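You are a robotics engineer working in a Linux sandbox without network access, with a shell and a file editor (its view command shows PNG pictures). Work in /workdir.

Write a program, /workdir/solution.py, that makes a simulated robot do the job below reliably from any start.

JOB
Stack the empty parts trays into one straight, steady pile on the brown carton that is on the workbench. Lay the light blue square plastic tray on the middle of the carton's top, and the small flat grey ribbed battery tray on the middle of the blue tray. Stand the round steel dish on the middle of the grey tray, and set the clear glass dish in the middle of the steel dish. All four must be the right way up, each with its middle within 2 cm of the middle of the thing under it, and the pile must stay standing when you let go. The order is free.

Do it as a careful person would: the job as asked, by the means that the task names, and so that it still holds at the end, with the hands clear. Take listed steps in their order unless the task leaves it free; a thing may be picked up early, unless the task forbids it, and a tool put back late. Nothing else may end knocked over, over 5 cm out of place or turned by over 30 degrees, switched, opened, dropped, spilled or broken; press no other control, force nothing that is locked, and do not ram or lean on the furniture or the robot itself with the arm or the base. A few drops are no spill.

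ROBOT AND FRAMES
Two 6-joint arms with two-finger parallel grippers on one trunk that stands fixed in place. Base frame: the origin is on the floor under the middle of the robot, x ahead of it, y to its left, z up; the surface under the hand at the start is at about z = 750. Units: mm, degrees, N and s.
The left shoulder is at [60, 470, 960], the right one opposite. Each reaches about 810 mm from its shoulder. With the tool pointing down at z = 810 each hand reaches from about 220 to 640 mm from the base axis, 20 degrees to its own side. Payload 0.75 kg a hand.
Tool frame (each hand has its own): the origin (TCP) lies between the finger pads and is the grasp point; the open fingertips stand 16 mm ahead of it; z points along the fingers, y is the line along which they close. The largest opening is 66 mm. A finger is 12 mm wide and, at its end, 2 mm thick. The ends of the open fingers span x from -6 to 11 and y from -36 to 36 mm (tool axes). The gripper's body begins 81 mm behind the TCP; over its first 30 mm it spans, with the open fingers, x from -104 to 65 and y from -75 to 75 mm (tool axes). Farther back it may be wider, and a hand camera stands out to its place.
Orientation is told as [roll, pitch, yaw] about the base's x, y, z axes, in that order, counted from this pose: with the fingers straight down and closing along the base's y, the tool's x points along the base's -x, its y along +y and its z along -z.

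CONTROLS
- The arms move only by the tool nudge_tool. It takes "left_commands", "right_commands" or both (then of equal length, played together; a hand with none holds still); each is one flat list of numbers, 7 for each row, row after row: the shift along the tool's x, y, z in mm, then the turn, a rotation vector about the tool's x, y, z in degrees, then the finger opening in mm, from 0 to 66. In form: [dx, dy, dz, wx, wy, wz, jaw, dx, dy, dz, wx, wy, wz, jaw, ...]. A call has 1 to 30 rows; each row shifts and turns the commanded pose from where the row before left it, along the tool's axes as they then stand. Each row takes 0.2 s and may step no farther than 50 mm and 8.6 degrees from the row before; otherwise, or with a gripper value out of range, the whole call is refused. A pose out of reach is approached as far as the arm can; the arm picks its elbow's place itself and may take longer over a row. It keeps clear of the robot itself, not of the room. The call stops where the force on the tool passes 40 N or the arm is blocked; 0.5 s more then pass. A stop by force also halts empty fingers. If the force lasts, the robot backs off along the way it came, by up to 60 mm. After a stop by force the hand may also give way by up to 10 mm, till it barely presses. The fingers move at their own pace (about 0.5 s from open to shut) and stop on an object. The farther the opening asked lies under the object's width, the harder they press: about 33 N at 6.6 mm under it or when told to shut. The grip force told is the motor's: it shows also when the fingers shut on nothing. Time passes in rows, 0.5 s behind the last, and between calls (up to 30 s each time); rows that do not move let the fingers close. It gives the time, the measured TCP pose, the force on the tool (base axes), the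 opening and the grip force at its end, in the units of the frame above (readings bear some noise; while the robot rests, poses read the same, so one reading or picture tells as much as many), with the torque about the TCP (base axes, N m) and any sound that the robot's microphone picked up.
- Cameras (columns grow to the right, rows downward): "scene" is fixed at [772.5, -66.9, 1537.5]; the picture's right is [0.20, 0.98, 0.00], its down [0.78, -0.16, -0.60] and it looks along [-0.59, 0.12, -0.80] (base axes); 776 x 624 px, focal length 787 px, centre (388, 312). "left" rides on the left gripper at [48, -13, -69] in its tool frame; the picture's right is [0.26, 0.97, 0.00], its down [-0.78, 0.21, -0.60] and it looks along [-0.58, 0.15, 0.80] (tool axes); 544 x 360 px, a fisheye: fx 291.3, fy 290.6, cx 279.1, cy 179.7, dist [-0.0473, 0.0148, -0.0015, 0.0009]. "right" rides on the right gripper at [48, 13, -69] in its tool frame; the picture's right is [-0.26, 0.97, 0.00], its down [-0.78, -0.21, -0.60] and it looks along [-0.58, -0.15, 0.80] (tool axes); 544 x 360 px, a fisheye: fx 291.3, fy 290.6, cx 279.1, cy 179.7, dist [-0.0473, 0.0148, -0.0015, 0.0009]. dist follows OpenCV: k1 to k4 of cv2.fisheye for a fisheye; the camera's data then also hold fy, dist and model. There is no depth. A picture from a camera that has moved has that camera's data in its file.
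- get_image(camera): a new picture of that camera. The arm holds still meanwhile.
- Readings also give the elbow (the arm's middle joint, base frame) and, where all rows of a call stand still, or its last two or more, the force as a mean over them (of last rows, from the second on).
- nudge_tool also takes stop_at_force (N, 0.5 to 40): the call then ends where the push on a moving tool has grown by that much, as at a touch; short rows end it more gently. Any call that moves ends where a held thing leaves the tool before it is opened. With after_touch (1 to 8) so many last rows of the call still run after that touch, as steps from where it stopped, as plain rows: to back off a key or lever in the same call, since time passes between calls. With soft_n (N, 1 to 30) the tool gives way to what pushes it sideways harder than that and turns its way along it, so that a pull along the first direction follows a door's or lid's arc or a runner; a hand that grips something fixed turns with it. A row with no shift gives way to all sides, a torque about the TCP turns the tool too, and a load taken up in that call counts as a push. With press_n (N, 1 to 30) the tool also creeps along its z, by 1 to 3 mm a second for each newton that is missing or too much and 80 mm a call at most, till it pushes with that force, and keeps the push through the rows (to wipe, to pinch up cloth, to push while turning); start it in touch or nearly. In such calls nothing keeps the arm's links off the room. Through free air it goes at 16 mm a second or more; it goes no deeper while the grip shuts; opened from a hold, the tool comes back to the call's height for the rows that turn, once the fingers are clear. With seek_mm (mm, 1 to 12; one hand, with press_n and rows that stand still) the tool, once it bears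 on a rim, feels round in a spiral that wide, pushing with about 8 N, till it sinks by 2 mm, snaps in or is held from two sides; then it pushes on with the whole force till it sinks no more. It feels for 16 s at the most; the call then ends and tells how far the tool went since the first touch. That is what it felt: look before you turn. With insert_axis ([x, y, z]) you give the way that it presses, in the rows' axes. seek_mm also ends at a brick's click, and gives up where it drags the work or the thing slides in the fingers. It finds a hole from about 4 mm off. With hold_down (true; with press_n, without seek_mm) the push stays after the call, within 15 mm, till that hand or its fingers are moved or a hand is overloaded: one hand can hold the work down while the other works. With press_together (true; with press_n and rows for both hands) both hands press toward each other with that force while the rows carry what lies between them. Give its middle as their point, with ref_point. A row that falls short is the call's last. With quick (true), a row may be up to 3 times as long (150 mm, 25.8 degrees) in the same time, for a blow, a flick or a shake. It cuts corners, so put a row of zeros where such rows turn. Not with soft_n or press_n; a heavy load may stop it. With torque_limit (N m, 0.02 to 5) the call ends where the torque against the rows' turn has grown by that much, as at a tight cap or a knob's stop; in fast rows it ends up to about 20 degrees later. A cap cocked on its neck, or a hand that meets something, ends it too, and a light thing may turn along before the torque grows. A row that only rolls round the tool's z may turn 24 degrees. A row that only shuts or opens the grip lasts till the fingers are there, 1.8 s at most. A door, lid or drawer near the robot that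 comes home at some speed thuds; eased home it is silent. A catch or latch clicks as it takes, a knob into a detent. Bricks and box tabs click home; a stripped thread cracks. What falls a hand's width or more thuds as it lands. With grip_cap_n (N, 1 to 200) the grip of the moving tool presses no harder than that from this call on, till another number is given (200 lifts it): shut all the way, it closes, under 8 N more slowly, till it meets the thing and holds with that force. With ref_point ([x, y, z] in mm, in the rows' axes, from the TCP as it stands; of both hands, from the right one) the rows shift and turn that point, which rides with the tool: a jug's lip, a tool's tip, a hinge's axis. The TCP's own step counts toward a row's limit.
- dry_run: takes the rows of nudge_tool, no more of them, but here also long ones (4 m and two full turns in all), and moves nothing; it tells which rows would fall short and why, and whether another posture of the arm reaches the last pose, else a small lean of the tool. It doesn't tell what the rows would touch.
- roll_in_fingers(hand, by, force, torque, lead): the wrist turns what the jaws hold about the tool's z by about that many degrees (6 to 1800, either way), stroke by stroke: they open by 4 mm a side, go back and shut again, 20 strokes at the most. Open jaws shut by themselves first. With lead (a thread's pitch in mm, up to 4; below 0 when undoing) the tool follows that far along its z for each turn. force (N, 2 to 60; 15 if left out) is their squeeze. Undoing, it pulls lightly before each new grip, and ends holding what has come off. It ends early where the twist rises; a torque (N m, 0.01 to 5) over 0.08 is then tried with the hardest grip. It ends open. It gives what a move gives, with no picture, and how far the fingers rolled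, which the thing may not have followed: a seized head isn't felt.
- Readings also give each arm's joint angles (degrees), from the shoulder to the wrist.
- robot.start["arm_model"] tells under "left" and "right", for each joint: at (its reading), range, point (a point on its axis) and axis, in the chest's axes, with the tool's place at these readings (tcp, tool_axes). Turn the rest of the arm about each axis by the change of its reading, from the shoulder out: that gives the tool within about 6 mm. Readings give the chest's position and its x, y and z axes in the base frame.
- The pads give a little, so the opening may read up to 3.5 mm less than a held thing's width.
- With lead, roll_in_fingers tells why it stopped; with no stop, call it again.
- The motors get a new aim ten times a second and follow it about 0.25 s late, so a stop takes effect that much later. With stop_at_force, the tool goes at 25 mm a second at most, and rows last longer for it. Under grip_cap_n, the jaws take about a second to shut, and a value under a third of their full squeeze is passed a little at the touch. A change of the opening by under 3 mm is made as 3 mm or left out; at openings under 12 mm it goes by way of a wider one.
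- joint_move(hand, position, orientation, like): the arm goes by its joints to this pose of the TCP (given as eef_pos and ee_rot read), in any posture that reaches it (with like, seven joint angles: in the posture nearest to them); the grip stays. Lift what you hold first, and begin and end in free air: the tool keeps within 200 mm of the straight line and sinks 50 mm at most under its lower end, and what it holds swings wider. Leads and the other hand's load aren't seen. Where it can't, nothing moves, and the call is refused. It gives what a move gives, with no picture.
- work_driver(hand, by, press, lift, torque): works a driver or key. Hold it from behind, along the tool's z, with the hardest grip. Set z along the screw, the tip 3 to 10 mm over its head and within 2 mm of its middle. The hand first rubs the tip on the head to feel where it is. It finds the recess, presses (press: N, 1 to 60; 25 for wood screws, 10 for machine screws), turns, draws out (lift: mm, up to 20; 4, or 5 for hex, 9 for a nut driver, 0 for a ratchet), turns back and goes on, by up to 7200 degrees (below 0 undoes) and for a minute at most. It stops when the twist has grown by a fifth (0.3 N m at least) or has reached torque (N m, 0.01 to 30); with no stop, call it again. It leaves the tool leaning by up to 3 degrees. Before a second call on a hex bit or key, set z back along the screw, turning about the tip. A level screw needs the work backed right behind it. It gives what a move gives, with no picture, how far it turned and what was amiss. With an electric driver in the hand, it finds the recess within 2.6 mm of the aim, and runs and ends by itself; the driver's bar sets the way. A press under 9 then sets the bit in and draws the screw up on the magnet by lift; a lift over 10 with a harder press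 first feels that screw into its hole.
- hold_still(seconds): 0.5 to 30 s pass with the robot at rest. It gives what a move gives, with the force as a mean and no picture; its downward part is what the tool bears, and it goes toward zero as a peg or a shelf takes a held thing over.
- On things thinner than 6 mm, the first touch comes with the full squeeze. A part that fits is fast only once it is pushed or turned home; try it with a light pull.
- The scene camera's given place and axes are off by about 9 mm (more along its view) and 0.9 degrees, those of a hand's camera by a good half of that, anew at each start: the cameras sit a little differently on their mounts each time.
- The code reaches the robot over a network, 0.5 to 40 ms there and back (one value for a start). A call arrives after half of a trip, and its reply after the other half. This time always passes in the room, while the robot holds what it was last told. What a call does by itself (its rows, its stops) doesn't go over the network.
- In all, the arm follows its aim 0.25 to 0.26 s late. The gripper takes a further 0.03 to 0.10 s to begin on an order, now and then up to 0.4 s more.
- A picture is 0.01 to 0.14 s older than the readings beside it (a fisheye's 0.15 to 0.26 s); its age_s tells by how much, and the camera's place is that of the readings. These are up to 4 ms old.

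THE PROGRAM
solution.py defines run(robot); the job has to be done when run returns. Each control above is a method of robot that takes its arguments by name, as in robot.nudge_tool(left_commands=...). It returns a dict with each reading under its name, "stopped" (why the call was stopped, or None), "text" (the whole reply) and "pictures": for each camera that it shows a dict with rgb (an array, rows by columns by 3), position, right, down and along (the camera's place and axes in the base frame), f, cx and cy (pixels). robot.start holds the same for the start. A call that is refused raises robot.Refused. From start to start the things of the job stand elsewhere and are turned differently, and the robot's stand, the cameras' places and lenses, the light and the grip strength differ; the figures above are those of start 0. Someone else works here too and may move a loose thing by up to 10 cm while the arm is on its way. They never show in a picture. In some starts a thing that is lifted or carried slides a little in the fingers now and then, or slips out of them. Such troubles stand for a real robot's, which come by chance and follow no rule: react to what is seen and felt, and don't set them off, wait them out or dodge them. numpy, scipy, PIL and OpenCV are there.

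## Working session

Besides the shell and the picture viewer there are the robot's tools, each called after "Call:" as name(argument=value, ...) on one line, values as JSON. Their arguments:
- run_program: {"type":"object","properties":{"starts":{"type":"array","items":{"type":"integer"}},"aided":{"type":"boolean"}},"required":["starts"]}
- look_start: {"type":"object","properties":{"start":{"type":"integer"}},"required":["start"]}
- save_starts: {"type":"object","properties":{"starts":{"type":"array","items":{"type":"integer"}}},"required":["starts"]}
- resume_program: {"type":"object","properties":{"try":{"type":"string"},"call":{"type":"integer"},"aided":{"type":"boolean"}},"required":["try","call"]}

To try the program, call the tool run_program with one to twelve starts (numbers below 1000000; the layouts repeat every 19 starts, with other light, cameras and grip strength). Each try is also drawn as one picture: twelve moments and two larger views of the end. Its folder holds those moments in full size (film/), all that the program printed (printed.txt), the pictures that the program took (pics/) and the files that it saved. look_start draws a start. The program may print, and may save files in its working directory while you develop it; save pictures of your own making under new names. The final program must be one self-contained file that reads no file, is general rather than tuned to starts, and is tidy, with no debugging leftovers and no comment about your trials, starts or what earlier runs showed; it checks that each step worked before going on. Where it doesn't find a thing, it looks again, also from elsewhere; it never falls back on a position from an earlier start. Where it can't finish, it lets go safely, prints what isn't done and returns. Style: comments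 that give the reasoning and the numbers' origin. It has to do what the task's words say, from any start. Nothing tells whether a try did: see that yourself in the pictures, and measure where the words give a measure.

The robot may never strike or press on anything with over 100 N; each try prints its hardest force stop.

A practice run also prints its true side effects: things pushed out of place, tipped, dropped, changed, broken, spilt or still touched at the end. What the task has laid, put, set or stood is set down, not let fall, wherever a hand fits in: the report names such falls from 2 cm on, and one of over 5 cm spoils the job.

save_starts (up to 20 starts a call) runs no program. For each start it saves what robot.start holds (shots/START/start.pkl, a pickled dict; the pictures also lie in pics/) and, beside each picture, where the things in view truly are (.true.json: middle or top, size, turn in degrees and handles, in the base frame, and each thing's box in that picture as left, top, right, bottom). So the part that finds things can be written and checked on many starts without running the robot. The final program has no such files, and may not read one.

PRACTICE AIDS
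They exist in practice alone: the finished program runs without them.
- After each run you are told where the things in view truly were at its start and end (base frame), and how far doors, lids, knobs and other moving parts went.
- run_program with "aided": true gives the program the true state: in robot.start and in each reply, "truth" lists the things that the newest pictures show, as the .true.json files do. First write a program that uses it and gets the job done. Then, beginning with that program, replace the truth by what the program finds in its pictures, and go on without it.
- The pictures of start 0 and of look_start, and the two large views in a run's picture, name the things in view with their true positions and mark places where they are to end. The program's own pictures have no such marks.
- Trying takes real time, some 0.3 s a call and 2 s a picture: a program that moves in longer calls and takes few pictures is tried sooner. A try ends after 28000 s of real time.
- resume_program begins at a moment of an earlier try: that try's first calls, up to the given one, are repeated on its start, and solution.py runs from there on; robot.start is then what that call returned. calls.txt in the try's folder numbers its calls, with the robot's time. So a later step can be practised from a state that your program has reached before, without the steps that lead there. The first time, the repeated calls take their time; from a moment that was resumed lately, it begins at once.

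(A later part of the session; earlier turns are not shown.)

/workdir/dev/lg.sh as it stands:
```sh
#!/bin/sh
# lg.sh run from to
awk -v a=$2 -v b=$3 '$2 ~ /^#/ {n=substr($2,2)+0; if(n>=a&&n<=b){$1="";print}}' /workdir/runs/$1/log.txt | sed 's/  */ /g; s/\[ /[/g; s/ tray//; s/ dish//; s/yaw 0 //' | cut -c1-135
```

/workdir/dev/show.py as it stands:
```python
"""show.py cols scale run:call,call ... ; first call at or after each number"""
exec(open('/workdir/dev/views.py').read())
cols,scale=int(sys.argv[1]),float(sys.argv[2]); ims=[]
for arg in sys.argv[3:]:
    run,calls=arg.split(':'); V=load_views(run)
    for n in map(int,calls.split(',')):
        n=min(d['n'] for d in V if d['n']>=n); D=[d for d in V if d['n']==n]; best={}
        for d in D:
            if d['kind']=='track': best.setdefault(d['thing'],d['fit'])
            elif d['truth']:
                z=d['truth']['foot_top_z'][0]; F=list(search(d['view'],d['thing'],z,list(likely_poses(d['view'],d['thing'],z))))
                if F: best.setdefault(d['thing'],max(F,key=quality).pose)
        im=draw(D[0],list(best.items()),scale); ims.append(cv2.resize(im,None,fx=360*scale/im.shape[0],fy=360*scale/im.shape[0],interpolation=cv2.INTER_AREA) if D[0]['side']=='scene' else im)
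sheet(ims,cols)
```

Call:
run_program(starts=[202,205,213,216], aided=true)

```text
start 202: the program ran to its end; ended at 718 s after 491 calls; force stops 0; side effects: none; picture: runs/034_start202/film.png
truly, at the start (base frame, mm): board holder middle [400.0, 270.0, 797.0], turned 180.0 degrees; sensor board carton middle [332.0, 79.0, 775.0], turned -89.0 degrees; battery tray middle [283.0, -163.0, 754.0], turned 180.0 degrees; steel parts dish middle [333.0, -339.0, 763.0], turned -108.0 degrees; glass dish middle [286.0, 246.0, 766.0], turned -4.0 degrees; solder wire dispenser middle [486.0, -128.0, 758.0], turned 2.0 degrees; sensor board middle [570.0, -130.0, 756.0], turned -96.0 degrees; wire reel middle [400.0, 270.0, 770.0], turned 180.0 degrees; fume extractor switch middle [703.0, -163.0, 883.0], turned to -12.0 degrees (shut -12.0, open 12.0); controller board middle [570.0, 0.0, 758.0], turned -83.0 degrees; soldering iron cord middle [571.0, -338.0, 757.0]; soldering iron middle [677.0, -240.0, 794.0], turned -90.0 degrees; extractor rotor middle [728.0, -120.0, 815.0], turned to 0.0 degrees (shut 0.0, open 360.0); fume extractor middle [735.0, -120.0, 824.0], turned -90.0 degrees; soldering iron stand middle [705.0, -240.0, 779.0], turned 180.0 degrees; cross screwdriver middle [590.0, 185.0, 765.0], turned -175.0 degrees
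truly, at the end (base frame, mm): board holder middle [334.0, 82.0, 807.0], turned -178.0 degrees; sensor board carton middle [333.0, 79.0, 775.0], turned -88.0 degrees; battery tray middle [338.0, 87.0, 813.0], turned 90.0 degrees; steel parts dish middle [333.0, 69.0, 830.0], turned -17.0 degrees; glass dish middle [333.0, 69.0, 848.0], turned -70.0 degrees; cartridge fuse middle [495.0, -500.0, 753.0], turned -11.0 degrees; cartridge fuse middle [495.0, -550.0, 753.0], turned -11.0 degrees; soldering iron cord middle [571.0, -338.0, 757.0]; rechargeable battery middle [600.0, -440.0, 757.0], turned 180.0 degrees; usb stick middle [538.0, -591.0, 754.0], turned -110.0 degrees; solder wire dispenser middle [486.0, -128.0, 758.0], turned 2.0 degrees; leather desk pad middle [374.0, -738.0, 751.0], turned -179.0 degrees; rechargeable battery middle [600.0, -600.0, 757.0], turned 180.0 degrees; rechargeable battery middle [580.0, -630.0, 757.0], turned 180.0 degrees; soldering iron middle [677.0, -240.0, 794.0], turned -90.0 degrees; sensor board middle [570.0, -130.0, 756.0], turned -96.0 degrees
truly, parts that move: fume extractor switch turns from -12 (shut) to 12 (open) degrees: -12 at the start, -12 to -12 on the way, -12 at the end; extractor rotor turns from 0 (shut) to 360 (open) degrees: 0 at the start, 0 to 0 on the way, 0 at the end; temperature knob turns from 0 (shut) to 240 (open) degrees: 0 at the start, 0 to 0 on the way, 0 at the end; soldering station switch turns from -12 (shut) to 12 (open) degrees: -12 at the start, -12 to -12 on the way, -12 at the end
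Trouble: the blue tray is not seen in the fingers.
Trouble: the grey tray is not seen in the fingers.
Trouble: the grey tray is no longer under the hand.
Trouble: the glass dish is not seen in the fingers.
Trouble: the glass dish is no longer under the hand.
Trouble: the glass dish does not go down onto its seat.
Trouble: the fingers shut to 18.9 mm, which is not the glass dish.
Trouble: the glass dish is no longer under the hand.
Trouble: the glass dish is not where it was last seen.
Trouble: the glass dish is nowhere to be seen.
Trouble: the fingers shut to 18.9 mm, which is not the glass dish.
Trouble: the fingers shut to 18.9 mm, which is not the glass dish.
Trouble: the glass dish is not where it was last seen.
Not done: the glass dish is not on the middle of the steel dish.

start 205: the program ran to its end; ended at 1221 s after 798 calls; force stops 0; side effects: none; picture: runs/034_start205/film.png
truly, at the start (base frame, mm): board holder middle [450.0, 270.0, 797.0], turned 180.0 degrees; sensor board carton middle [459.0, 101.0, 775.0], turned 4.0 degrees; battery tray middle [437.0, -40.0, 754.0], turned 180.0 degrees; steel parts dish middle [458.0, -314.0, 763.0], turned -177.0 degrees; glass dish middle [307.0, 183.0, 766.0], turned -128.0 degrees; wire reel middle [450.0, 270.0, 770.0], turned 180.0 degrees; solder wire dispenser middle [536.0, -128.0, 758.0], turned 2.0 degrees; sensor board middle [620.0, -130.0, 756.0], turned -96.0 degrees; controller board middle [620.0, 0.0, 758.0], turned -83.0 degrees; cross screwdriver middle [640.0, 185.0, 765.0], turned -175.0 degrees; fume extractor switch middle [753.0, -163.0, 883.0], turned to -12.0 degrees (shut -12.0, open 12.0)
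truly, at the end (base frame, mm): board holder middle [459.0, 100.0, 807.0], turned 153.0 degrees; sensor board carton middle [459.0, 101.0, 775.0], turned 4.0 degrees; battery tray middle [461.0, 102.0, 813.0], turned -117.0 degrees; steel parts dish middle [461.0, 101.0, 830.0], turned -50.0 degrees; glass dish middle [461.0, 101.0, 848.0], turned -151.0 degrees; wire reel middle [450.0, 270.0, 770.0], turned 180.0 degrees; cartridge fuse middle [545.0, -500.0, 753.0], turned -11.0 degrees; cartridge fuse middle [545.0, -550.0, 753.0], turned -11.0 degrees; magnifying glass middle [620.0, 500.0, 759.0], turned -160.0 degrees; soldering iron cord middle [621.0, -338.0, 757.0]; solder wire dispenser middle [536.0, -128.0, 758.0], turned 2.0 degrees; usb stick middle [588.0, -591.0, 754.0], turned -110.0 degrees; rechargeable battery middle [650.0, -440.0, 757.0], turned 180.0 degrees; leather desk pad middle [424.0, -738.0, 751.0], turned -179.0 degrees; rechargeable battery middle [630.0, -630.0, 757.0], turned 180.0 degrees; rechargeable battery middle [650.0, -600.0, 757.0], turned 180.0 degrees
truly, parts that move: fume extractor switch turns from -12 (shut) to 12 (open) degrees: -12 at the start, -12 to -12 on the way, -12 at the end; extractor rotor turns from 0 (shut) to 360 (open) degrees: 0 at the start, 0 to 0 on the way, 0 at the end; temperature knob turns from 0 (shut) to 240 (open) degrees: 0 at the start, 0 to 0 on the way, 0 at the end; soldering station switch turns from -12 (shut) to 12 (open) degrees: -12 at the start, -12 to -12 on the way, -12 at the end
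Trouble: the blue tray is not seen in the fingers.
Trouble: the grey tray is not seen in the fingers.
Trouble: the steel dish is not seen in the fingers.
Trouble: the glass dish is no longer under the hand.
Trouble: the glass dish is not seen in the fingers.
Trouble: the glass dish is nowhere to be seen.
Trouble: the glass dish is nowhere to be seen.
Trouble: the glass dish is nowhere to be seen.
Trouble: the glass dish is nowhere to be seen.
Trouble: the glass dish is nowhere to be seen.
Trouble: the glass dish is nowhere to be seen.
Trouble: the glass dish is nowhere to be seen.
Trouble: the glass dish is nowhere to be seen.
Not done: the glass dish is not on the middle of the steel dish.

start 213: the program ran to its end; ended at 1625 s after 974 calls; force stops 0; side effects: none; picture: runs/034_start213/film.png
truly, at the start (base frame, mm): board holder middle [400.0, 370.0, 797.0], turned 180.0 degrees; sensor board carton middle [370.0, 130.0, 775.0], turned -102.0 degrees; battery tray middle [269.0, -7.0, 754.0], turned 180.0 degrees; steel parts dish middle [251.0, -191.0, 763.0], turned -163.0 degrees; glass dish middle [306.0, 264.0, 766.0], turned -14.0 degrees; wire reel middle [400.0, 370.0, 770.0], turned 180.0 degrees; solder wire dispenser middle [486.0, -28.0, 758.0], turned 2.0 degrees; sensor board middle [570.0, -30.0, 756.0], turned -96.0 degrees; controller board middle [570.0, 100.0, 758.0], turned -83.0 degrees; fume extractor switch middle [703.0, -63.0, 883.0], turned to -12.0 degrees (shut -12.0, open 12.0); soldering iron middle [677.0, -140.0, 794.0], turned -90.0 degrees; soldering iron cord middle [571.0, -238.0, 757.0]; cross screwdriver middle [590.0, 285.0, 765.0], turned -175.0 degrees; extractor rotor middle [728.0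, -20.0, 815.0], turned to 0.0 degrees (shut 0.0, open 360.0); fume extractor middle [735.0, -20.0, 824.0], turned -90.0 degrees; magnifying glass middle [570.0, 600.0, 759.0], turned -160.0 degrees
truly, at the end (base frame, mm): board holder middle [371.0, 132.0, 807.0], turned 78.0 degrees; sensor board carton middle [370.0, 130.0, 775.0], turned -102.0 degrees; battery tray middle [370.0, 133.0, 813.0], turned 166.0 degrees; steel parts dish middle [371.0, 124.0, 830.0], turned 11.0 degrees; glass dish middle [370.0, 124.0, 848.0], turned -29.0 degrees; cartridge fuse middle [495.0, -400.0, 753.0], turned -11.0 degrees; cartridge fuse middle [495.0, -450.0, 753.0], turned -11.0 degrees; usb stick middle [539.0, -491.0, 754.0], turned -110.0 degrees; leather desk pad middle [374.0, -638.0, 751.0], turned -179.0 degrees; rechargeable battery middle [600.0, -340.0, 757.0], turned 180.0 degrees; rechargeable battery middle [580.0, -530.0, 757.0], turned 180.0 degrees; soldering iron cord middle [571.0, -238.0, 757.0]; rechargeable battery middle [600.0, -500.0, 757.0], turned 180.0 degrees; debug adapter middle [416.0, -713.0, 766.0], turned -180.0 degrees; ribbon cable middle [414.0, -737.0, 766.0], turned to -0.0 degrees (shut 0.0, open 80.0); wire reel middle [400.0, 370.0, 770.0], turned -180.0 degrees
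truly, parts that move: fume extractor switch turns from -12 (shut) to 12 (open) degrees: -12 at the start, -12 to -12 on the way, -12 at the end; extractor rotor turns from 0 (shut) to 360 (open) degrees: 0 at the start, 0 to 0 on the way, 0 at the end; temperature knob turns from 0 (shut) to 240 (open) degrees: 0 at the start, 0 to 0 on the way, 0 at the end; soldering station switch turns from -12 (shut) to 12 (open) degrees: -12 at the start, -12 to -12 on the way, -12 at the end; ribbon cable turns from 0 (shut) to 80 (open) degrees: -0 at the start, -0 to -0 on the way, -0 at the end; ribbon cable turns from 0 (shut) to 80 (open) degrees: -0 at the start, -0 to -0 on the way, -0 at the end; ribbon cable turns from 0 (shut) to 80 (open) degrees: 0 at the start, 0 to 0 on the way, 0 at the end
Trouble: the blue tray is not seen in the fingers.
Trouble: the steel dish is not seen in the fingers.
Trouble: the glass dish is not seen in the fingers.
Trouble: the glass dish is nowhere to be seen.
Trouble: the glass dish is nowhere to be seen.
Trouble: the glass dish is not where it was last seen.
Trouble: the glass dish is nowhere to be seen.
Trouble: the glass dish is nowhere to be seen.
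Trouble: the glass dish is nowhere to be seen.
Trouble: the glass dish is nowhere to be seen.
Trouble: the glass dish is nowhere to be seen.
Trouble: the glass dish is nowhere to be seen.
Not done: the glass dish is not on the middle of the steel dish.

start 216: the program ran to its end; ended at 491 s after 280 calls; force stops 0; side effects: cell tray was dropped, not set down; picture: runs/034_start216/film.png
truly, at the start (base frame, mm): board holder middle [450.0, 320.0, 797.0], turned 180.0 degrees; sensor board carton middle [424.0, 33.0, 775.0], turned 2.0 degrees; battery tray middle [477.0, -158.0, 754.0], turned 180.0 degrees; steel parts dish middle [301.0, -91.0, 763.0], turned -86.0 degrees; glass dish middle [323.0, 282.0, 766.0], turned -69.0 degrees; wire reel middle [450.0, 320.0, 770.0], turned 180.0 degrees; solder wire dispenser middle [536.0, -78.0, 758.0], turned 2.0 degrees; sensor board middle [620.0, -80.0, 756.0], turned -96.0 degrees; cross screwdriver middle [640.0, 235.0, 765.0], turned -175.0 degrees; controller board middle [620.0, 50.0, 758.0], turned -83.0 degrees; soldering iron cord middle [621.0, -288.0, 757.0]; fume extractor switch middle [753.0, -113.0, 883.0], turned to -12.0 degrees (shut -12.0, open 12.0); soldering iron middle [727.0, -190.0, 794.0], turned -90.0 degrees; magnifying glass middle [620.0, 550.0, 759.0], turned -160.0 degrees
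truly, at the end (base frame, mm): board holder middle [417.0, 38.0, 807.0], turned -179.0 degrees; sensor board carton middle [424.0, 33.0, 775.0], turned 2.0 degrees; battery tray middle [320.0, -89.0, 779.0], turned -179.0 degrees; steel parts dish middle [300.0, -90.0, 763.0], turned -87.0 degrees; glass dish middle [323.0, 282.0, 766.0], turned -69.0 degrees; wire reel middle [450.0, 320.0, 770.0], turned 180.0 degrees; cartridge fuse middle [545.0, -450.0, 753.0], turned -11.0 degrees; cartridge fuse middle [545.0, -500.0, 753.0], turned -11.0 degrees; usb stick middle [589.0, -541.0, 754.0], turned -110.0 degrees; leather desk pad middle [424.0, -688.0, 751.0], turned -179.0 degrees; magnifying glass middle [620.0, 550.0, 759.0], turned -160.0 degrees; soldering iron cord middle [621.0, -288.0, 757.0]; rechargeable battery middle [650.0, -390.0, 757.0], turned 180.0 degrees; rechargeable battery middle [630.0, -580.0, 757.0], turned 180.0 degrees; rechargeable battery middle [650.0, -550.0, 757.0], turned 180.0 degrees; cross screwdriver middle [640.0, 235.0, 765.0], turned -175.0 degrees
truly, parts that move: fume extractor switch turns from -12 (shut) to 12 (open) degrees: -12 at the start, -12 to -12 on the way, -12 at the end; extractor rotor turns from 0 (shut) to 360 (open) degrees: 0 at the start, 0 to 0 on the way, 0 at the end; temperature knob turns from 0 (shut) to 240 (open) degrees: 0 at the start, 0 to 0 on the way, 0 at the end; soldering station switch turns from -12 (shut) to 12 (open) degrees: -12 at the start, -12 to -12 on the way, -12 at the end
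Trouble: the pile cannot be checked, as the carton is not seen.
Trouble: the grey tray does not sit well on the blue tray.
Trouble: the grey tray is no longer under the hand.
Trouble: the grey tray is no longer under the hand.
Trouble: the grey tray is not where it was last seen.
Trouble: the grey tray is no longer under the hand.
Trouble: the grey tray is no longer under the hand.
Trouble: the grey tray is not where it was last seen.
Trouble: the grey tray is no longer under the hand.
Trouble: the grey tray is not where it was last seen.
Trouble: the grey tray is not where it was last seen.
Not done: the grey tray is not on the middle of the blue tray.
Not done: the steel dish is not on the middle of the grey tray.
Not done: the glass dish is not on the middle of the steel dish.
```

```bash
cd /workdir && python3 dev/sum.py 034 | grep -v 'slid from' | cut -c1-150
```

```text
== 034_start202 718 #491 cpu 157
    #23 PRINT INJECT drop blue tray [ 1.3  1.2 74.1]
    #32 PRINT Trouble: the blue tray is not seen in the fingers.
   #59 blue left 3.4 lean 5 | looks 3 rel [-0.1 -0.9] tilt 0.4/1 | tracbl 0.83 holdbl 0.71 tracca 0.68
    #84 PRINT INJECT drop grey tray [-25.6  -1.3  53.1]
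    #92 PRINT Trouble: the grey tray is not seen in the fingers.
    #107 PRINT Trouble: the grey tray is no longer under the hand.
   #134 grey left 1.0 lean 5 | looks 3 rel [ 0.  -2.7] tilt 1.8/2 | tracgr 0.58 holdgr 0.52 tracbl 0.73
    #169 PRINT INJECT drop steel dish [-0.4 -0.6 11. ]
   #183 steel right 0.8 lean 5 | looks 5 rel [-0.3 -0.9] tilt 0.2/1 | tracst 0.77 holdst 0.10 tracbl 0.76
    #210 PRINT INJECT drop glass dish [ 4.5  2.4 58.6]
    #219 PRINT Trouble: the glass dish is not seen in the fingers.
    #238 PRINT Trouble: the glass dish is no longer under the hand.
   #262 glass left 0.1 lean 5 | looks 3 rel [ 2.  -0.4] tilt 0.3/2 | tracgl 0.49 holdgl 0.13 tracbl 0.89 tracst 0.21
   #270 glass left 0.1 lean 5 | looks 6 rel [ 2.6 -0.4] tilt 0.1/2 | tracgl 0.49 holdgl 0.13 tracbl 0.87 tracst 0.21
   #281 glass left 0.1 lean 5 | looks 9 rel [ 2.7 -0.5] tilt 0.1/2 | tracgl 0.49 holdgl 0.13 tracbl 0.87 tracst 0.21
   #290 glass left 0.1 lean 5 | looks 12 rel [ 3.4 -0.4] tilt 0.1/2 | tracgl 0.49 holdgl 0.13 tracbl 0.87 tracst 0.21
   #304 glass left 0.1 lean 5 | looks 16 rel [ 3.6 -0.5] tilt 0.2/3 | tracgl 0.49 holdgl 0.13 tracbl 0.87 tracst 0.21
    #306 PRINT Trouble: the glass dish does not go down onto its seat.
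    #306 set_aside
    #338 PRINT Trouble: the fingers shut to 18.9 mm, which is not the glass dish.
    #351 PRINT Trouble: the glass dish is no longer under the hand.
    #358 PRINT Trouble: the glass dish is not where it was last seen.
    #439 PRINT Trouble: the glass dish is nowhere to be seen.
    #465 PRINT Trouble: the fingers shut to 18.9 mm, which is not the glass dish.
    #483 PRINT Trouble: the fingers shut to 18.9 mm, which is not the glass dish.
    #490 PRINT Trouble: the glass dish is not where it was last seen.
    #491 PRINT Not done: the glass dish is not on the middle of the steel dish.
   END blue 3 z800.0 t0 grey 6 z809.0 t0 steel 19 z817.5 t0
== 034_start205 1220 #798 cpu 314
    #20 PRINT INJECT drop blue tray [35.6 63.6 99.7]
    #29 PRINT Trouble: the blue tray is not seen in the fingers.
   #54 blue left 8.7 lean 5 | looks 3 rel [0.2 1.1] tilt 0.1/1 | tracbl 0.72 holdbl 0.71 tracca 0.87
    #82 PRINT INJECT drop grey tray [ 0.1 -0.4 37.5]
    #90 PRINT Trouble: the grey tray is not seen in the fingers.
   #114 grey left 2.7 lean 14 | looks 3 rel [-1.7 -2. ] tilt 1.3/3 | tracgr 0.70 holdgr 0.64 tracbl 0.74
    #138 PRINT INJECT drop steel dish [-12.1 -24.9  51.8]
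    #168 PRINT Trouble: the steel dish is not seen in the fingers.
   #201 steel left 0.3 lean 5 | looks 3 rel [2.1 0.6] tilt 0.7/1 | tracst 0.70 holdst 0.82 tracbl 0.78
    #216 PRINT Trouble: the glass dish is no longer under the hand.
    #234 PRINT INJECT drop glass dish [-1.9  0.1 60.7]
    #243 PRINT Trouble: the glass dish is not seen in the fingers.
    #310 PRINT Trouble: the glass dish is nowhere to be seen.
    #377 PRINT Trouble: the glass dish is nowhere to be seen.
    #450 PRINT Trouble: the glass dish is nowhere to be seen.
    #523 PRINT Trouble: the glass dish is nowhere to be seen.
    #596 PRINT Trouble: the glass dish is nowhere to be seen.
    #663 PRINT Trouble: the glass dish is nowhere to be seen.
    #730 PRINT Trouble: the glass dish is nowhere to be seen.
    #797 PRINT Trouble: the glass dish is nowhere to be seen.
    #798 PRINT Not done: the glass dish is not on the middle of the steel dish.
   END blue 1 z800.0 t0 grey 2 z809.0 t0 steel 1 z817.5 t0
== 034_start213 1625 #974 cpu 420
    #24 PRINT INJECT drop blue tray [-21.5 -10.6  98.4]
    #33 PRINT Trouble: the blue tray is not seen in the fingers.
   #61 blue left 3.0 lean 5 | looks 3 rel [ 0.6 -0.7] tilt 0.1/1 | tracbl 0.77 holdbl 0.84 tracca 0.55
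    #86 PRINT INJECT drop grey tray [ 0.9 -0.2 41.4]
   #97 grey left 1.4 lean 5 | looks 5 rel [-1.2 -0.9] tilt 1.4/0 | tracgr 0.70 holdgr 0.31 tracbl 0.79
    #123 PRINT INJECT drop steel dish [-1.6  1.1 55.7]
    #132 PRINT Trouble: the steel dish is not seen in the fingers.
   #156 steel left 0.2 lean 5 | looks 3 rel [ 1.5 -0.2] tilt 0.3/1 | tracst 0.77 holdst 0.85 tracbl 0.89
    #179 PRINT INJECT drop glass dish [-0.3  0.  60.6]
    #188 PRINT Trouble: the glass dish is not seen in the fingers.
    #281 PRINT Trouble: the glass dish is nowhere to be seen.
    #383 PRINT Trouble: the glass dish is nowhere to be seen.
    #429 PRINT Trouble: the glass dish is not where it was last seen.
    #498 PRINT Trouble: the glass dish is nowhere to be seen.
    #595 PRINT Trouble: the glass dish is nowhere to be seen.
    #687 PRINT Trouble: the glass dish is nowhere to be seen.
    #762 PRINT Trouble: the glass dish is nowhere to be seen.
    #868 PRINT Trouble: the glass dish is nowhere to be seen.
    #973 PRINT Trouble: the glass dish is nowhere to be seen.
    #974 PRINT Not done: the glass dish is not on the middle of the steel dish.
   END blue 2 z800.0 t0 grey 1 z809.0 t0 steel 9 z817.5 t0
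== 034_start216 491 #280 cpu 174
    #27 PRINT INJECT drop blue tray [-1.6  1.7 53.7]
   #40 blue left 3.4 lean 5 | looks 5 rel [-0.6 -0.6] tilt 1.1/0 | tracbl 0.79 holdbl 0.37 tracca 0.66
    #73 PRINT INJECT drop grey tray [-0.4  0.3 20.2]
   #83 grey right 2.6 lean 22 | looks 6 rel [ 0.4 -1.6] tilt 4.2/0 | tracgr 0.75 holdgr 0.45 tracbl 0.71
    #84 force [-18.7, -27.7, -0.2]
    #104 PRINT Trouble: the pile cannot be checked, as the carton is not seen.
    #113 PRINT Trouble: the grey tray does not sit well on the blue tray.
    #130 PRINT Trouble: the grey tray is no longer under the hand.
    #138 PRINT Trouble: the grey tray is no longer under the hand.
    #145 PRINT Trouble: the grey tray is not where it was last seen.
    #160 PRINT Trouble: the grey tray is no longer under the hand.
    #170 PRINT Trouble: the grey tray is no longer under the hand.
    #177 PRINT Trouble: the grey tray is not where it was last seen.
    #243 PRINT Trouble: the grey tray is no longer under the hand.
    #250 PRINT Trouble: the grey tray is not where it was last seen.
    #279 PRINT Trouble: the grey tray is not where it was last seen.
    #280 PRINT Not done: the grey tray is not on the middle of the blue tray.
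    #280 PRINT Not done: the steel dish is not on the middle of the grey tray.
    #280 PRINT Not done: the glass dish is not on the middle of the steel dish.
   END blue 9 z800.0 t0
```

```bash
cd /workdir && sh dev/lg.sh 034_start202 219 256 | grep -v 'hold+\|move' | cut -c1-125; echo; sh dev/lg.sh 034_start205 243 256 | cut -c1-125; echo; sh dev/lg.sh 034_start216 73 90 | grep -v 'hold+' | cut -c1-125; python3 dev/show.py 3 0.95 034_start202:234,238,246,249,253 034_start205:248 034_start216:76,85,90
```

```text
 #219 jaw 0 0.0 24.6 bias [-0.7 -0.1 -0.2 1.9 -1.5 1.3]
 #219 PRINT Trouble: the glass is not seen in the fingers.
 #219 find
 #221 sight glass 0.57 1.00 z831 err [22.7 45.2 3.6] tilt 0.4/9 | 0.55 1.00 z816 err [19.8 36.3 -5.1] yaw 0 tilt 0.8/9
 #223 sight glass 0.55 0.79 z831 err [3.4 -1.9 7.4] tilt 0.3/9 | 0.45 0.77 z808 err [22.2 -17.5 -19.4] yaw 0 tilt 0.2/9
 #225 sight glass 0.50 0.91 z808 err [14.8 -11.3 -23.5] tilt 0.1/9 | 0.51 0.88 z831 err [5.1 -2.1 5.1] yaw 0 tilt 0.7/9
 #227 sight glass 0.64 1.00 z750 err [163.8 -394.4 -73.9] tilt 0.4/9 | 0.64 1.00 z750 err [159.6 -384.1 -69.2] yaw 0 tilt 0.2
 #229 sight glass 0.50 1.00 z816 err [14.3 -2.6 -3.9] tilt 0.3/9 | 0.46 1.00 z831 err [6.2 -2.6 0.6] yaw 0 tilt 0.6/9
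 #229 PLAN glass left 0.0 lean 5 [480. 2. 59. 0.] [477. 2. 59. -1.] goal [345.4 81.1 831. ] 1
 #229 inspect_pile
 #231 sight carton 0.79 0.76 z750 err [7.8 -1.5 -0.2] yaw -1 tilt 0.2/0 | 0.61 0.76 z750 err [9.2 -12.9 -2.3] yaw -0 tilt 1.2
 #231 track blue 0.85 0.45 s0 [-0.1 -0.1 -1.1 0.1 -0.3 0. ] err [8.6 -1.8 -1.1] yaw -0 tilt 0.3/0 sp0.8
 #231 track grey 0.31 0.24 s2 [-5.3 -1.9 -0.2 0. -0. 0.8] err [1.4 -3.3 -0.7] yaw -1 tilt 0.0/0 sp1.7
 #231 track steel 0.53 0.37 s1 [-1. 4.7 0.3 -0.1 0. -0. ] err [7.1 3.8 -0.7] tilt 0.1/0 sp1.0
 #231 PILE carto [332. 79. 750.] t0 blue [333. 78. 800.] t0 grey [337. 81. 809.] t0 steel [337. 82. 817.5] t0
 #233 sight glass 0.63 1.00 z750 err [165.2 -396.9 -75. ] tilt 0.4/9 | 0.64 1.00 z750 err [161.4 -387.6 -70.5] yaw 0 tilt 0.2
 #235 sight glass 0.51 1.00 z831 err [5.3 -1.6 3.2] tilt 0.9/9 | 0.48 1.00 z808 err [13.1 -8.3 -19.7] yaw 0 tilt 0.3/9
 #235 PLAN glass left 0.0 lean 5 [476. 2. 59. -1.] [477. 2. 59. -1.] goal [345.1 81.1 831. ] 1
 #235 pick
 #238 track glass 0.47 0.79 s2 [-0.3 -1.6 3.5 0.1 -0.2 0. ] err [5.1 -3. 6.7] tilt 0.2/9 sp1.0
 #238 PRINT Trouble: the glass is no longer under the hand.
 #238 PLAN glass left 0.1 lean 5 [455. -1. 57. 33.] [477. 2. 59. -1.] goal [345.1 81.1 831. ] 31
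 #238 inspect_pile
 #241 sight carton 0.79 0.76 z750 err [7.8 -1.3 -0.2] yaw -1 tilt 0.2/0 | 0.62 0.76 z750 err [9. -12.9 -1.6] yaw -0 tilt 1.3/
 #241 track blue 0.87 0.47 s0 [-0.2 0.4 -1. 0. -0.2 -0.1] err [8.5 -1.1 -1. ] yaw -0 tilt 0.2/0 sp0.8
 #241 track grey 0.33 0.21 s2 [-5. -2.1 -0.3 0. -0. 1.1] err [1.6 -2.8 -0.8] yaw -0 tilt 0.0/0 sp1.8
 #241 track steel 0.58 0.23 s1 [-1.1 4.3 -0.4 -0.1 -0.1 0. ] err [6.8 4.1 -1.4] tilt 0.2/0 sp1.8
 #241 PILE carto [332. 79. 750.] t0 blue [333. 78. 800.] t0 grey [337. 81. 809.] t0 steel [337. 82. 817.5] t0
 #243 sight glass 0.62 1.00 z750 err [165.7 -398.8 -75.2] tilt 0.4/9 | 0.63 1.00 z750 err [161.7 -389.2 -70.4] yaw 0 tilt 0.2
 #245 sight glass 0.53 1.00 z808 err [11.2 -6.5 -11.4] tilt 0.2/9 | 0.42 1.00 z816 err [-1.8 -1. -15. ] yaw 0 tilt 0.1/9
 #245 PLAN glass left 0.1 lean 5 [459. -1. 55. 33.] [476. 2. 59. -1.] goal [345. 81.8 831. ] 31
 #245 pick
 #248 track glass 0.49 0.79 s1 [-3.4 0.6 1.7 0. 0. 0. ] err [7.8 -5.9 -9.7] tilt 0.0/9 sp0.9
 #251 track glass 0.52 0.72 s0 [0.2 -2.2 -1.2 0. 0. -0. ] err [8. -8.2 -10.9] tilt 0.0/9 sp0.9
 #253 jaw 0 5.9 33.2 bias [-0.7 -0.1 -0.2 2. -1.4 1.3]
 #255 hold glass 0.13 0.46 s0 [-0.1 -0. -0.3 -0. 0.3 -0. ] err [8.5 0.4 -7.5] tilt 1.0/8 sp1.3
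 #255 hold* glass 0.76 0.40 s4 [1.3 -1.5 7.8 6.3 -2.9 0. ] err [9. -2.8 0.4] tilt 7.5/8 sp2.7
 #255 vantage [0. 0. 50.]

 #243 jaw 0 0.0 22.9 bias [-1.1 -0. -0.6 3.8 -0.3 -3.2]
 #243 PRINT Trouble: the glass is not seen in the fingers.
 #243 find
 #245 sight glass 0.57 1.00 z831 err [15.8 -21.8 2.8] tilt 0.2/10 | 0.52 1.00 z831 err [1.6 2.9 4.1] yaw 0 tilt 0.4/10
 #247 sight glass 0.48 1.00 z831 err [-5.5 0.3 8.4] tilt 0.3/10 | 0.43 1.00 z816 err [12.6 -12. -17.8] yaw 0 tilt 0.3/10
 #249 sight glass 0.46 1.00 z831 err [-7.7 -2.7 7.4] tilt 0.1/10 | 0.39 1.00 z831 err [9.6 -3.3 -6.6] yaw 0 tilt 0.4/10
 #251 sight glass 0.36 1.00 z831 err [8.4 -4.6 1.1] tilt 0.4/10 | 0.36 1.00 z831 err [-6.2 2.1 5.7] yaw 0 tilt 0.2/10
 #253 sight glass 0.43 1.00 z831 err [-8. 0.1 5.6] tilt 0.1/10 | 0.40 1.00 z831 err [10.2 -3.8 -2.9] yaw 0 tilt 0.4/10
 #256 sight glass 0.49 1.00 z750 err [106.3 -476.4 -85. ] tilt 0.2/10

 #73 PRINT INJECT drop grey [-0.4 0.3 20.2]
 #74 jaw 66 65.7 0.1 bias [-0.8 -0.1 -0.3 2.6 -0.2 1.1]
 #75 jaw 30 29.8 0.0 bias [-0.8 -0.1 -0.3 2.6 -0.2 1.1]
 #76 hold grey 0.76 0.60 s4 [0.3 -4.7 -0.7 0.8 -0.1 -0.2] err [1.7 0.8 9.4] yaw 1 tilt 0.8/0 sp0.5
 #76 track blue 0.71 0.40 s0 [-0.2 0.1 0.1 0.1 -0. -0.1] err [1.2 4.4 0.1] yaw 1 tilt 0.1/0 sp0.4
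 #78 hold grey 0.45 0.61 s4 [-1.2 -2.1 -2.3 -0.8 1.4 0.7] err [2.2 7.9 9.8] yaw 1 tilt 2.1/0 sp0.8
 #78 hold* grey 0.71 0.66 s4 [-0.8 -6.9 -5.6 0.1 1.8 0.8] err [2.7 3.1 6.4] yaw 1 tilt 1.9/0 sp0.5
 #78 track blue 0.78 0.45 s0 [0.1 0.2 0.6 0.1 -0.3 -0.1] err [1.3 4.6 0.6] yaw 1 tilt 0.3/0 sp0.4
 #81 hold grey 0.72 0.68 s4 [-0.1 -3.5 -1.4 1.5 0.2 0.4] err [2.2 2.3 9.4] yaw 1 tilt 1.5/0 sp0.5
 #81 track blue 0.74 0.35 s0 [-0.3 -0.1 0.2 -0. -0.2 0. ] err [1. 4.6 0.2] yaw 1 tilt 0.2/0 sp0.5
 #83 hold grey 0.49 0.68 s2 [-0.7 -1.6 -2. 0.1 0.9 0.1] err [1.4 7.2 11.1] tilt 1.7/0 sp1.0
 #83 hold* grey 0.65 0.73 s4 [-0.4 -5.6 -4.1 5. 2.8 1.8] err [1.8 2.9 9. ] yaw 2 tilt 4.2/0 sp0.5
 #83 track blue 0.82 0.38 s0 [0.4 -0. 0.4 0.1 -0.2 -0.1] err [1.4 4.5 0.4] yaw 1 tilt 0.2/0 sp0.5
 #83 lower
 #84 force [-18.7, -27.7, -0.2]
 #84 move touch [-0.2 0.5 0.7 -0. 0. -0. ]
 #85 move touch [-0.3 -0.1 -0.5 0. -0.2 -0. ]
 #86 move touch [-0.5 -0.4 0.5 -0.2 0. -0.3]
 #87 hold grey 0.34 0.71 s4 [1.4 -3.1 0.4 -0.1 -1.6 0. ] err [3.2 2. -8.7] yaw -0 tilt 1.6/0 sp0.5
 #87 hold* grey 0.73 0.65 s5 [-0.4 1.6 8.8 -0.3 -1.8 0.3] err [1.4 6.7 -0.2] tilt 1.9/0 sp0.4
 #87 let_go
 #89 jaw 35.8 31.3 0.0 bias [-0.8 -0.1 -0.3 2.6 -0.2 1.1]
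 #90 inspect_pile
```

View /tmp/m.png

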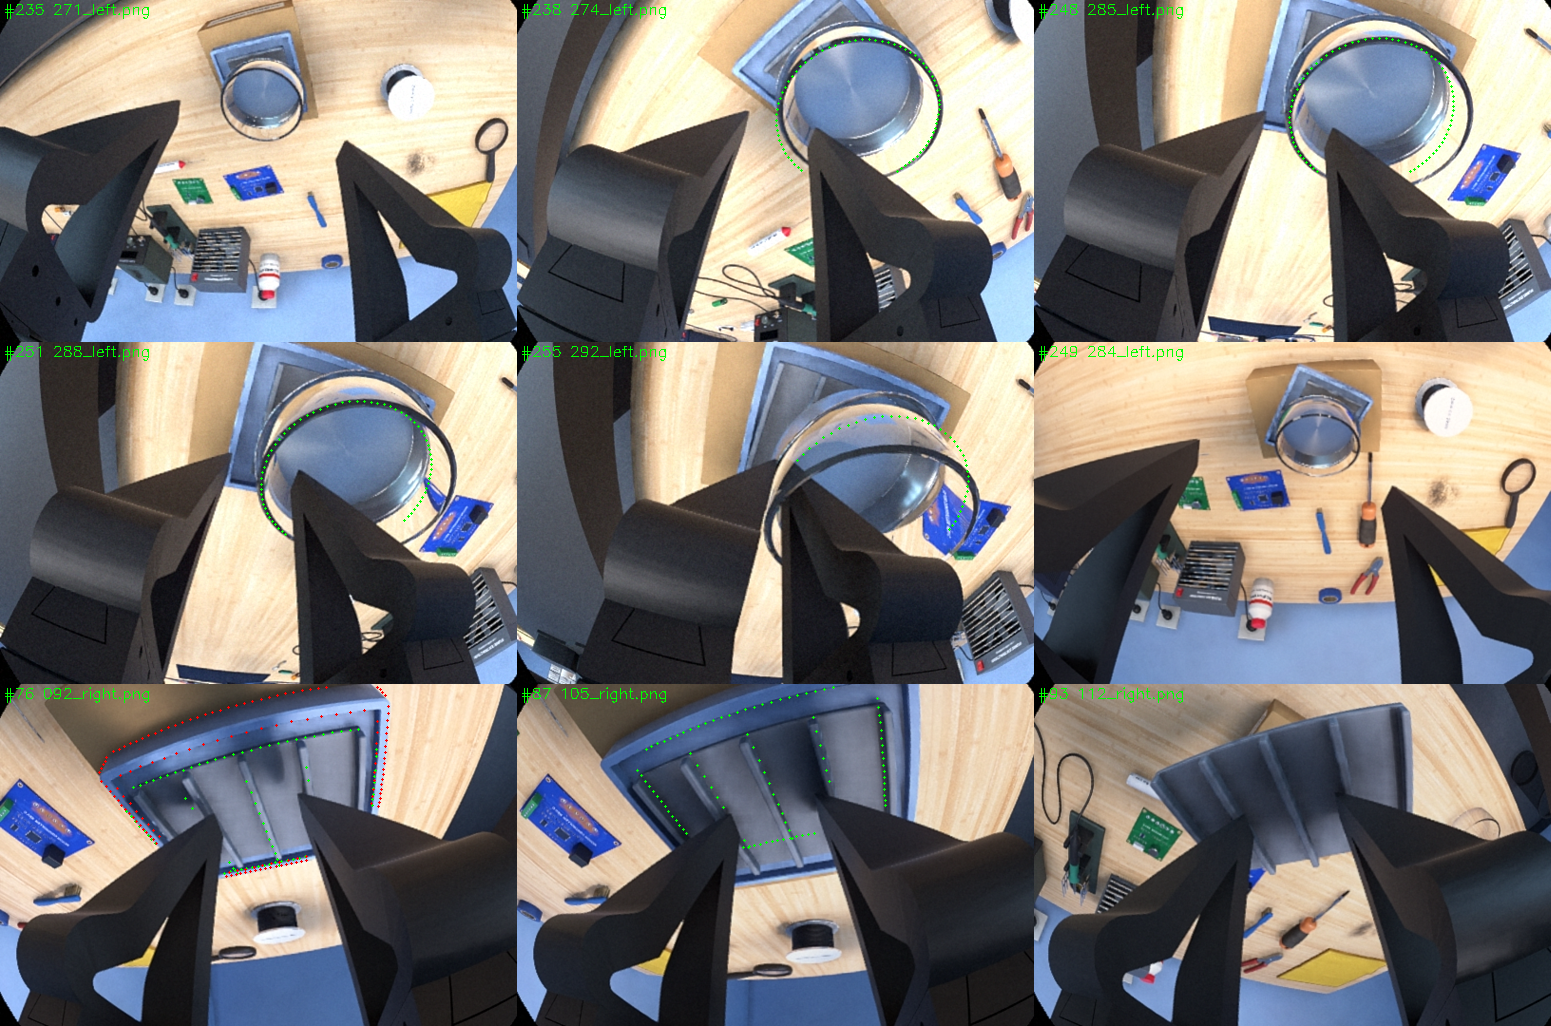

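```bash
cd /workdir; ls; ls src dev; wc -l src/*; cat dev/build.sh
```

```text
__pycache__
crops.py
dev
old
pics
runs
shots
solution.py
src
start0
dev:
base0.py
bench_scene.py
bench_sight.py
build.sh
confuse.py
core.py
det0.pkl
det0.py
det1.py
dims.py
drag.py
ed.py
exp1.py
exp2.py
exp3.py
expc.py
fingerfit.py
gather.py
gload.py
greyrib.py
greywall.py
hyst.py
inject_a.py
inject_b.py
inject_c.py
inject_d.py
jl.py
kin0.py
lg.sh
lib.py
mont.py
mounts.pkl
plat.py
rank.py
ring.py
show.py
sum.py
surv.pkl
surv.py
surv2.py
t1.py
t10.py
t11.py
t12.py
t13.py
t2.py
t4.py
t5.py
t6.py
t7.py
t8.py
t9.py
trace.py
views.py
zoom.py

src:
10_geometry.py
20_things.py
30_vision.py
40_arm.py
50_plan.py
60_job.py
   90 src/10_geometry.py
  178 src/20_things.py
  258 src/30_vision.py
  198 src/40_arm.py
   97 src/50_plan.py
  579 src/60_job.py
 1400 total
#!/bin/sh
cd /workdir; if [ "$1" = final ]; then cat src/*.py > solution.py; else cat src/*.py dev/trace.py > solution.py; fi; python3 -m py_compile solution.py && wc -l solution.py
```

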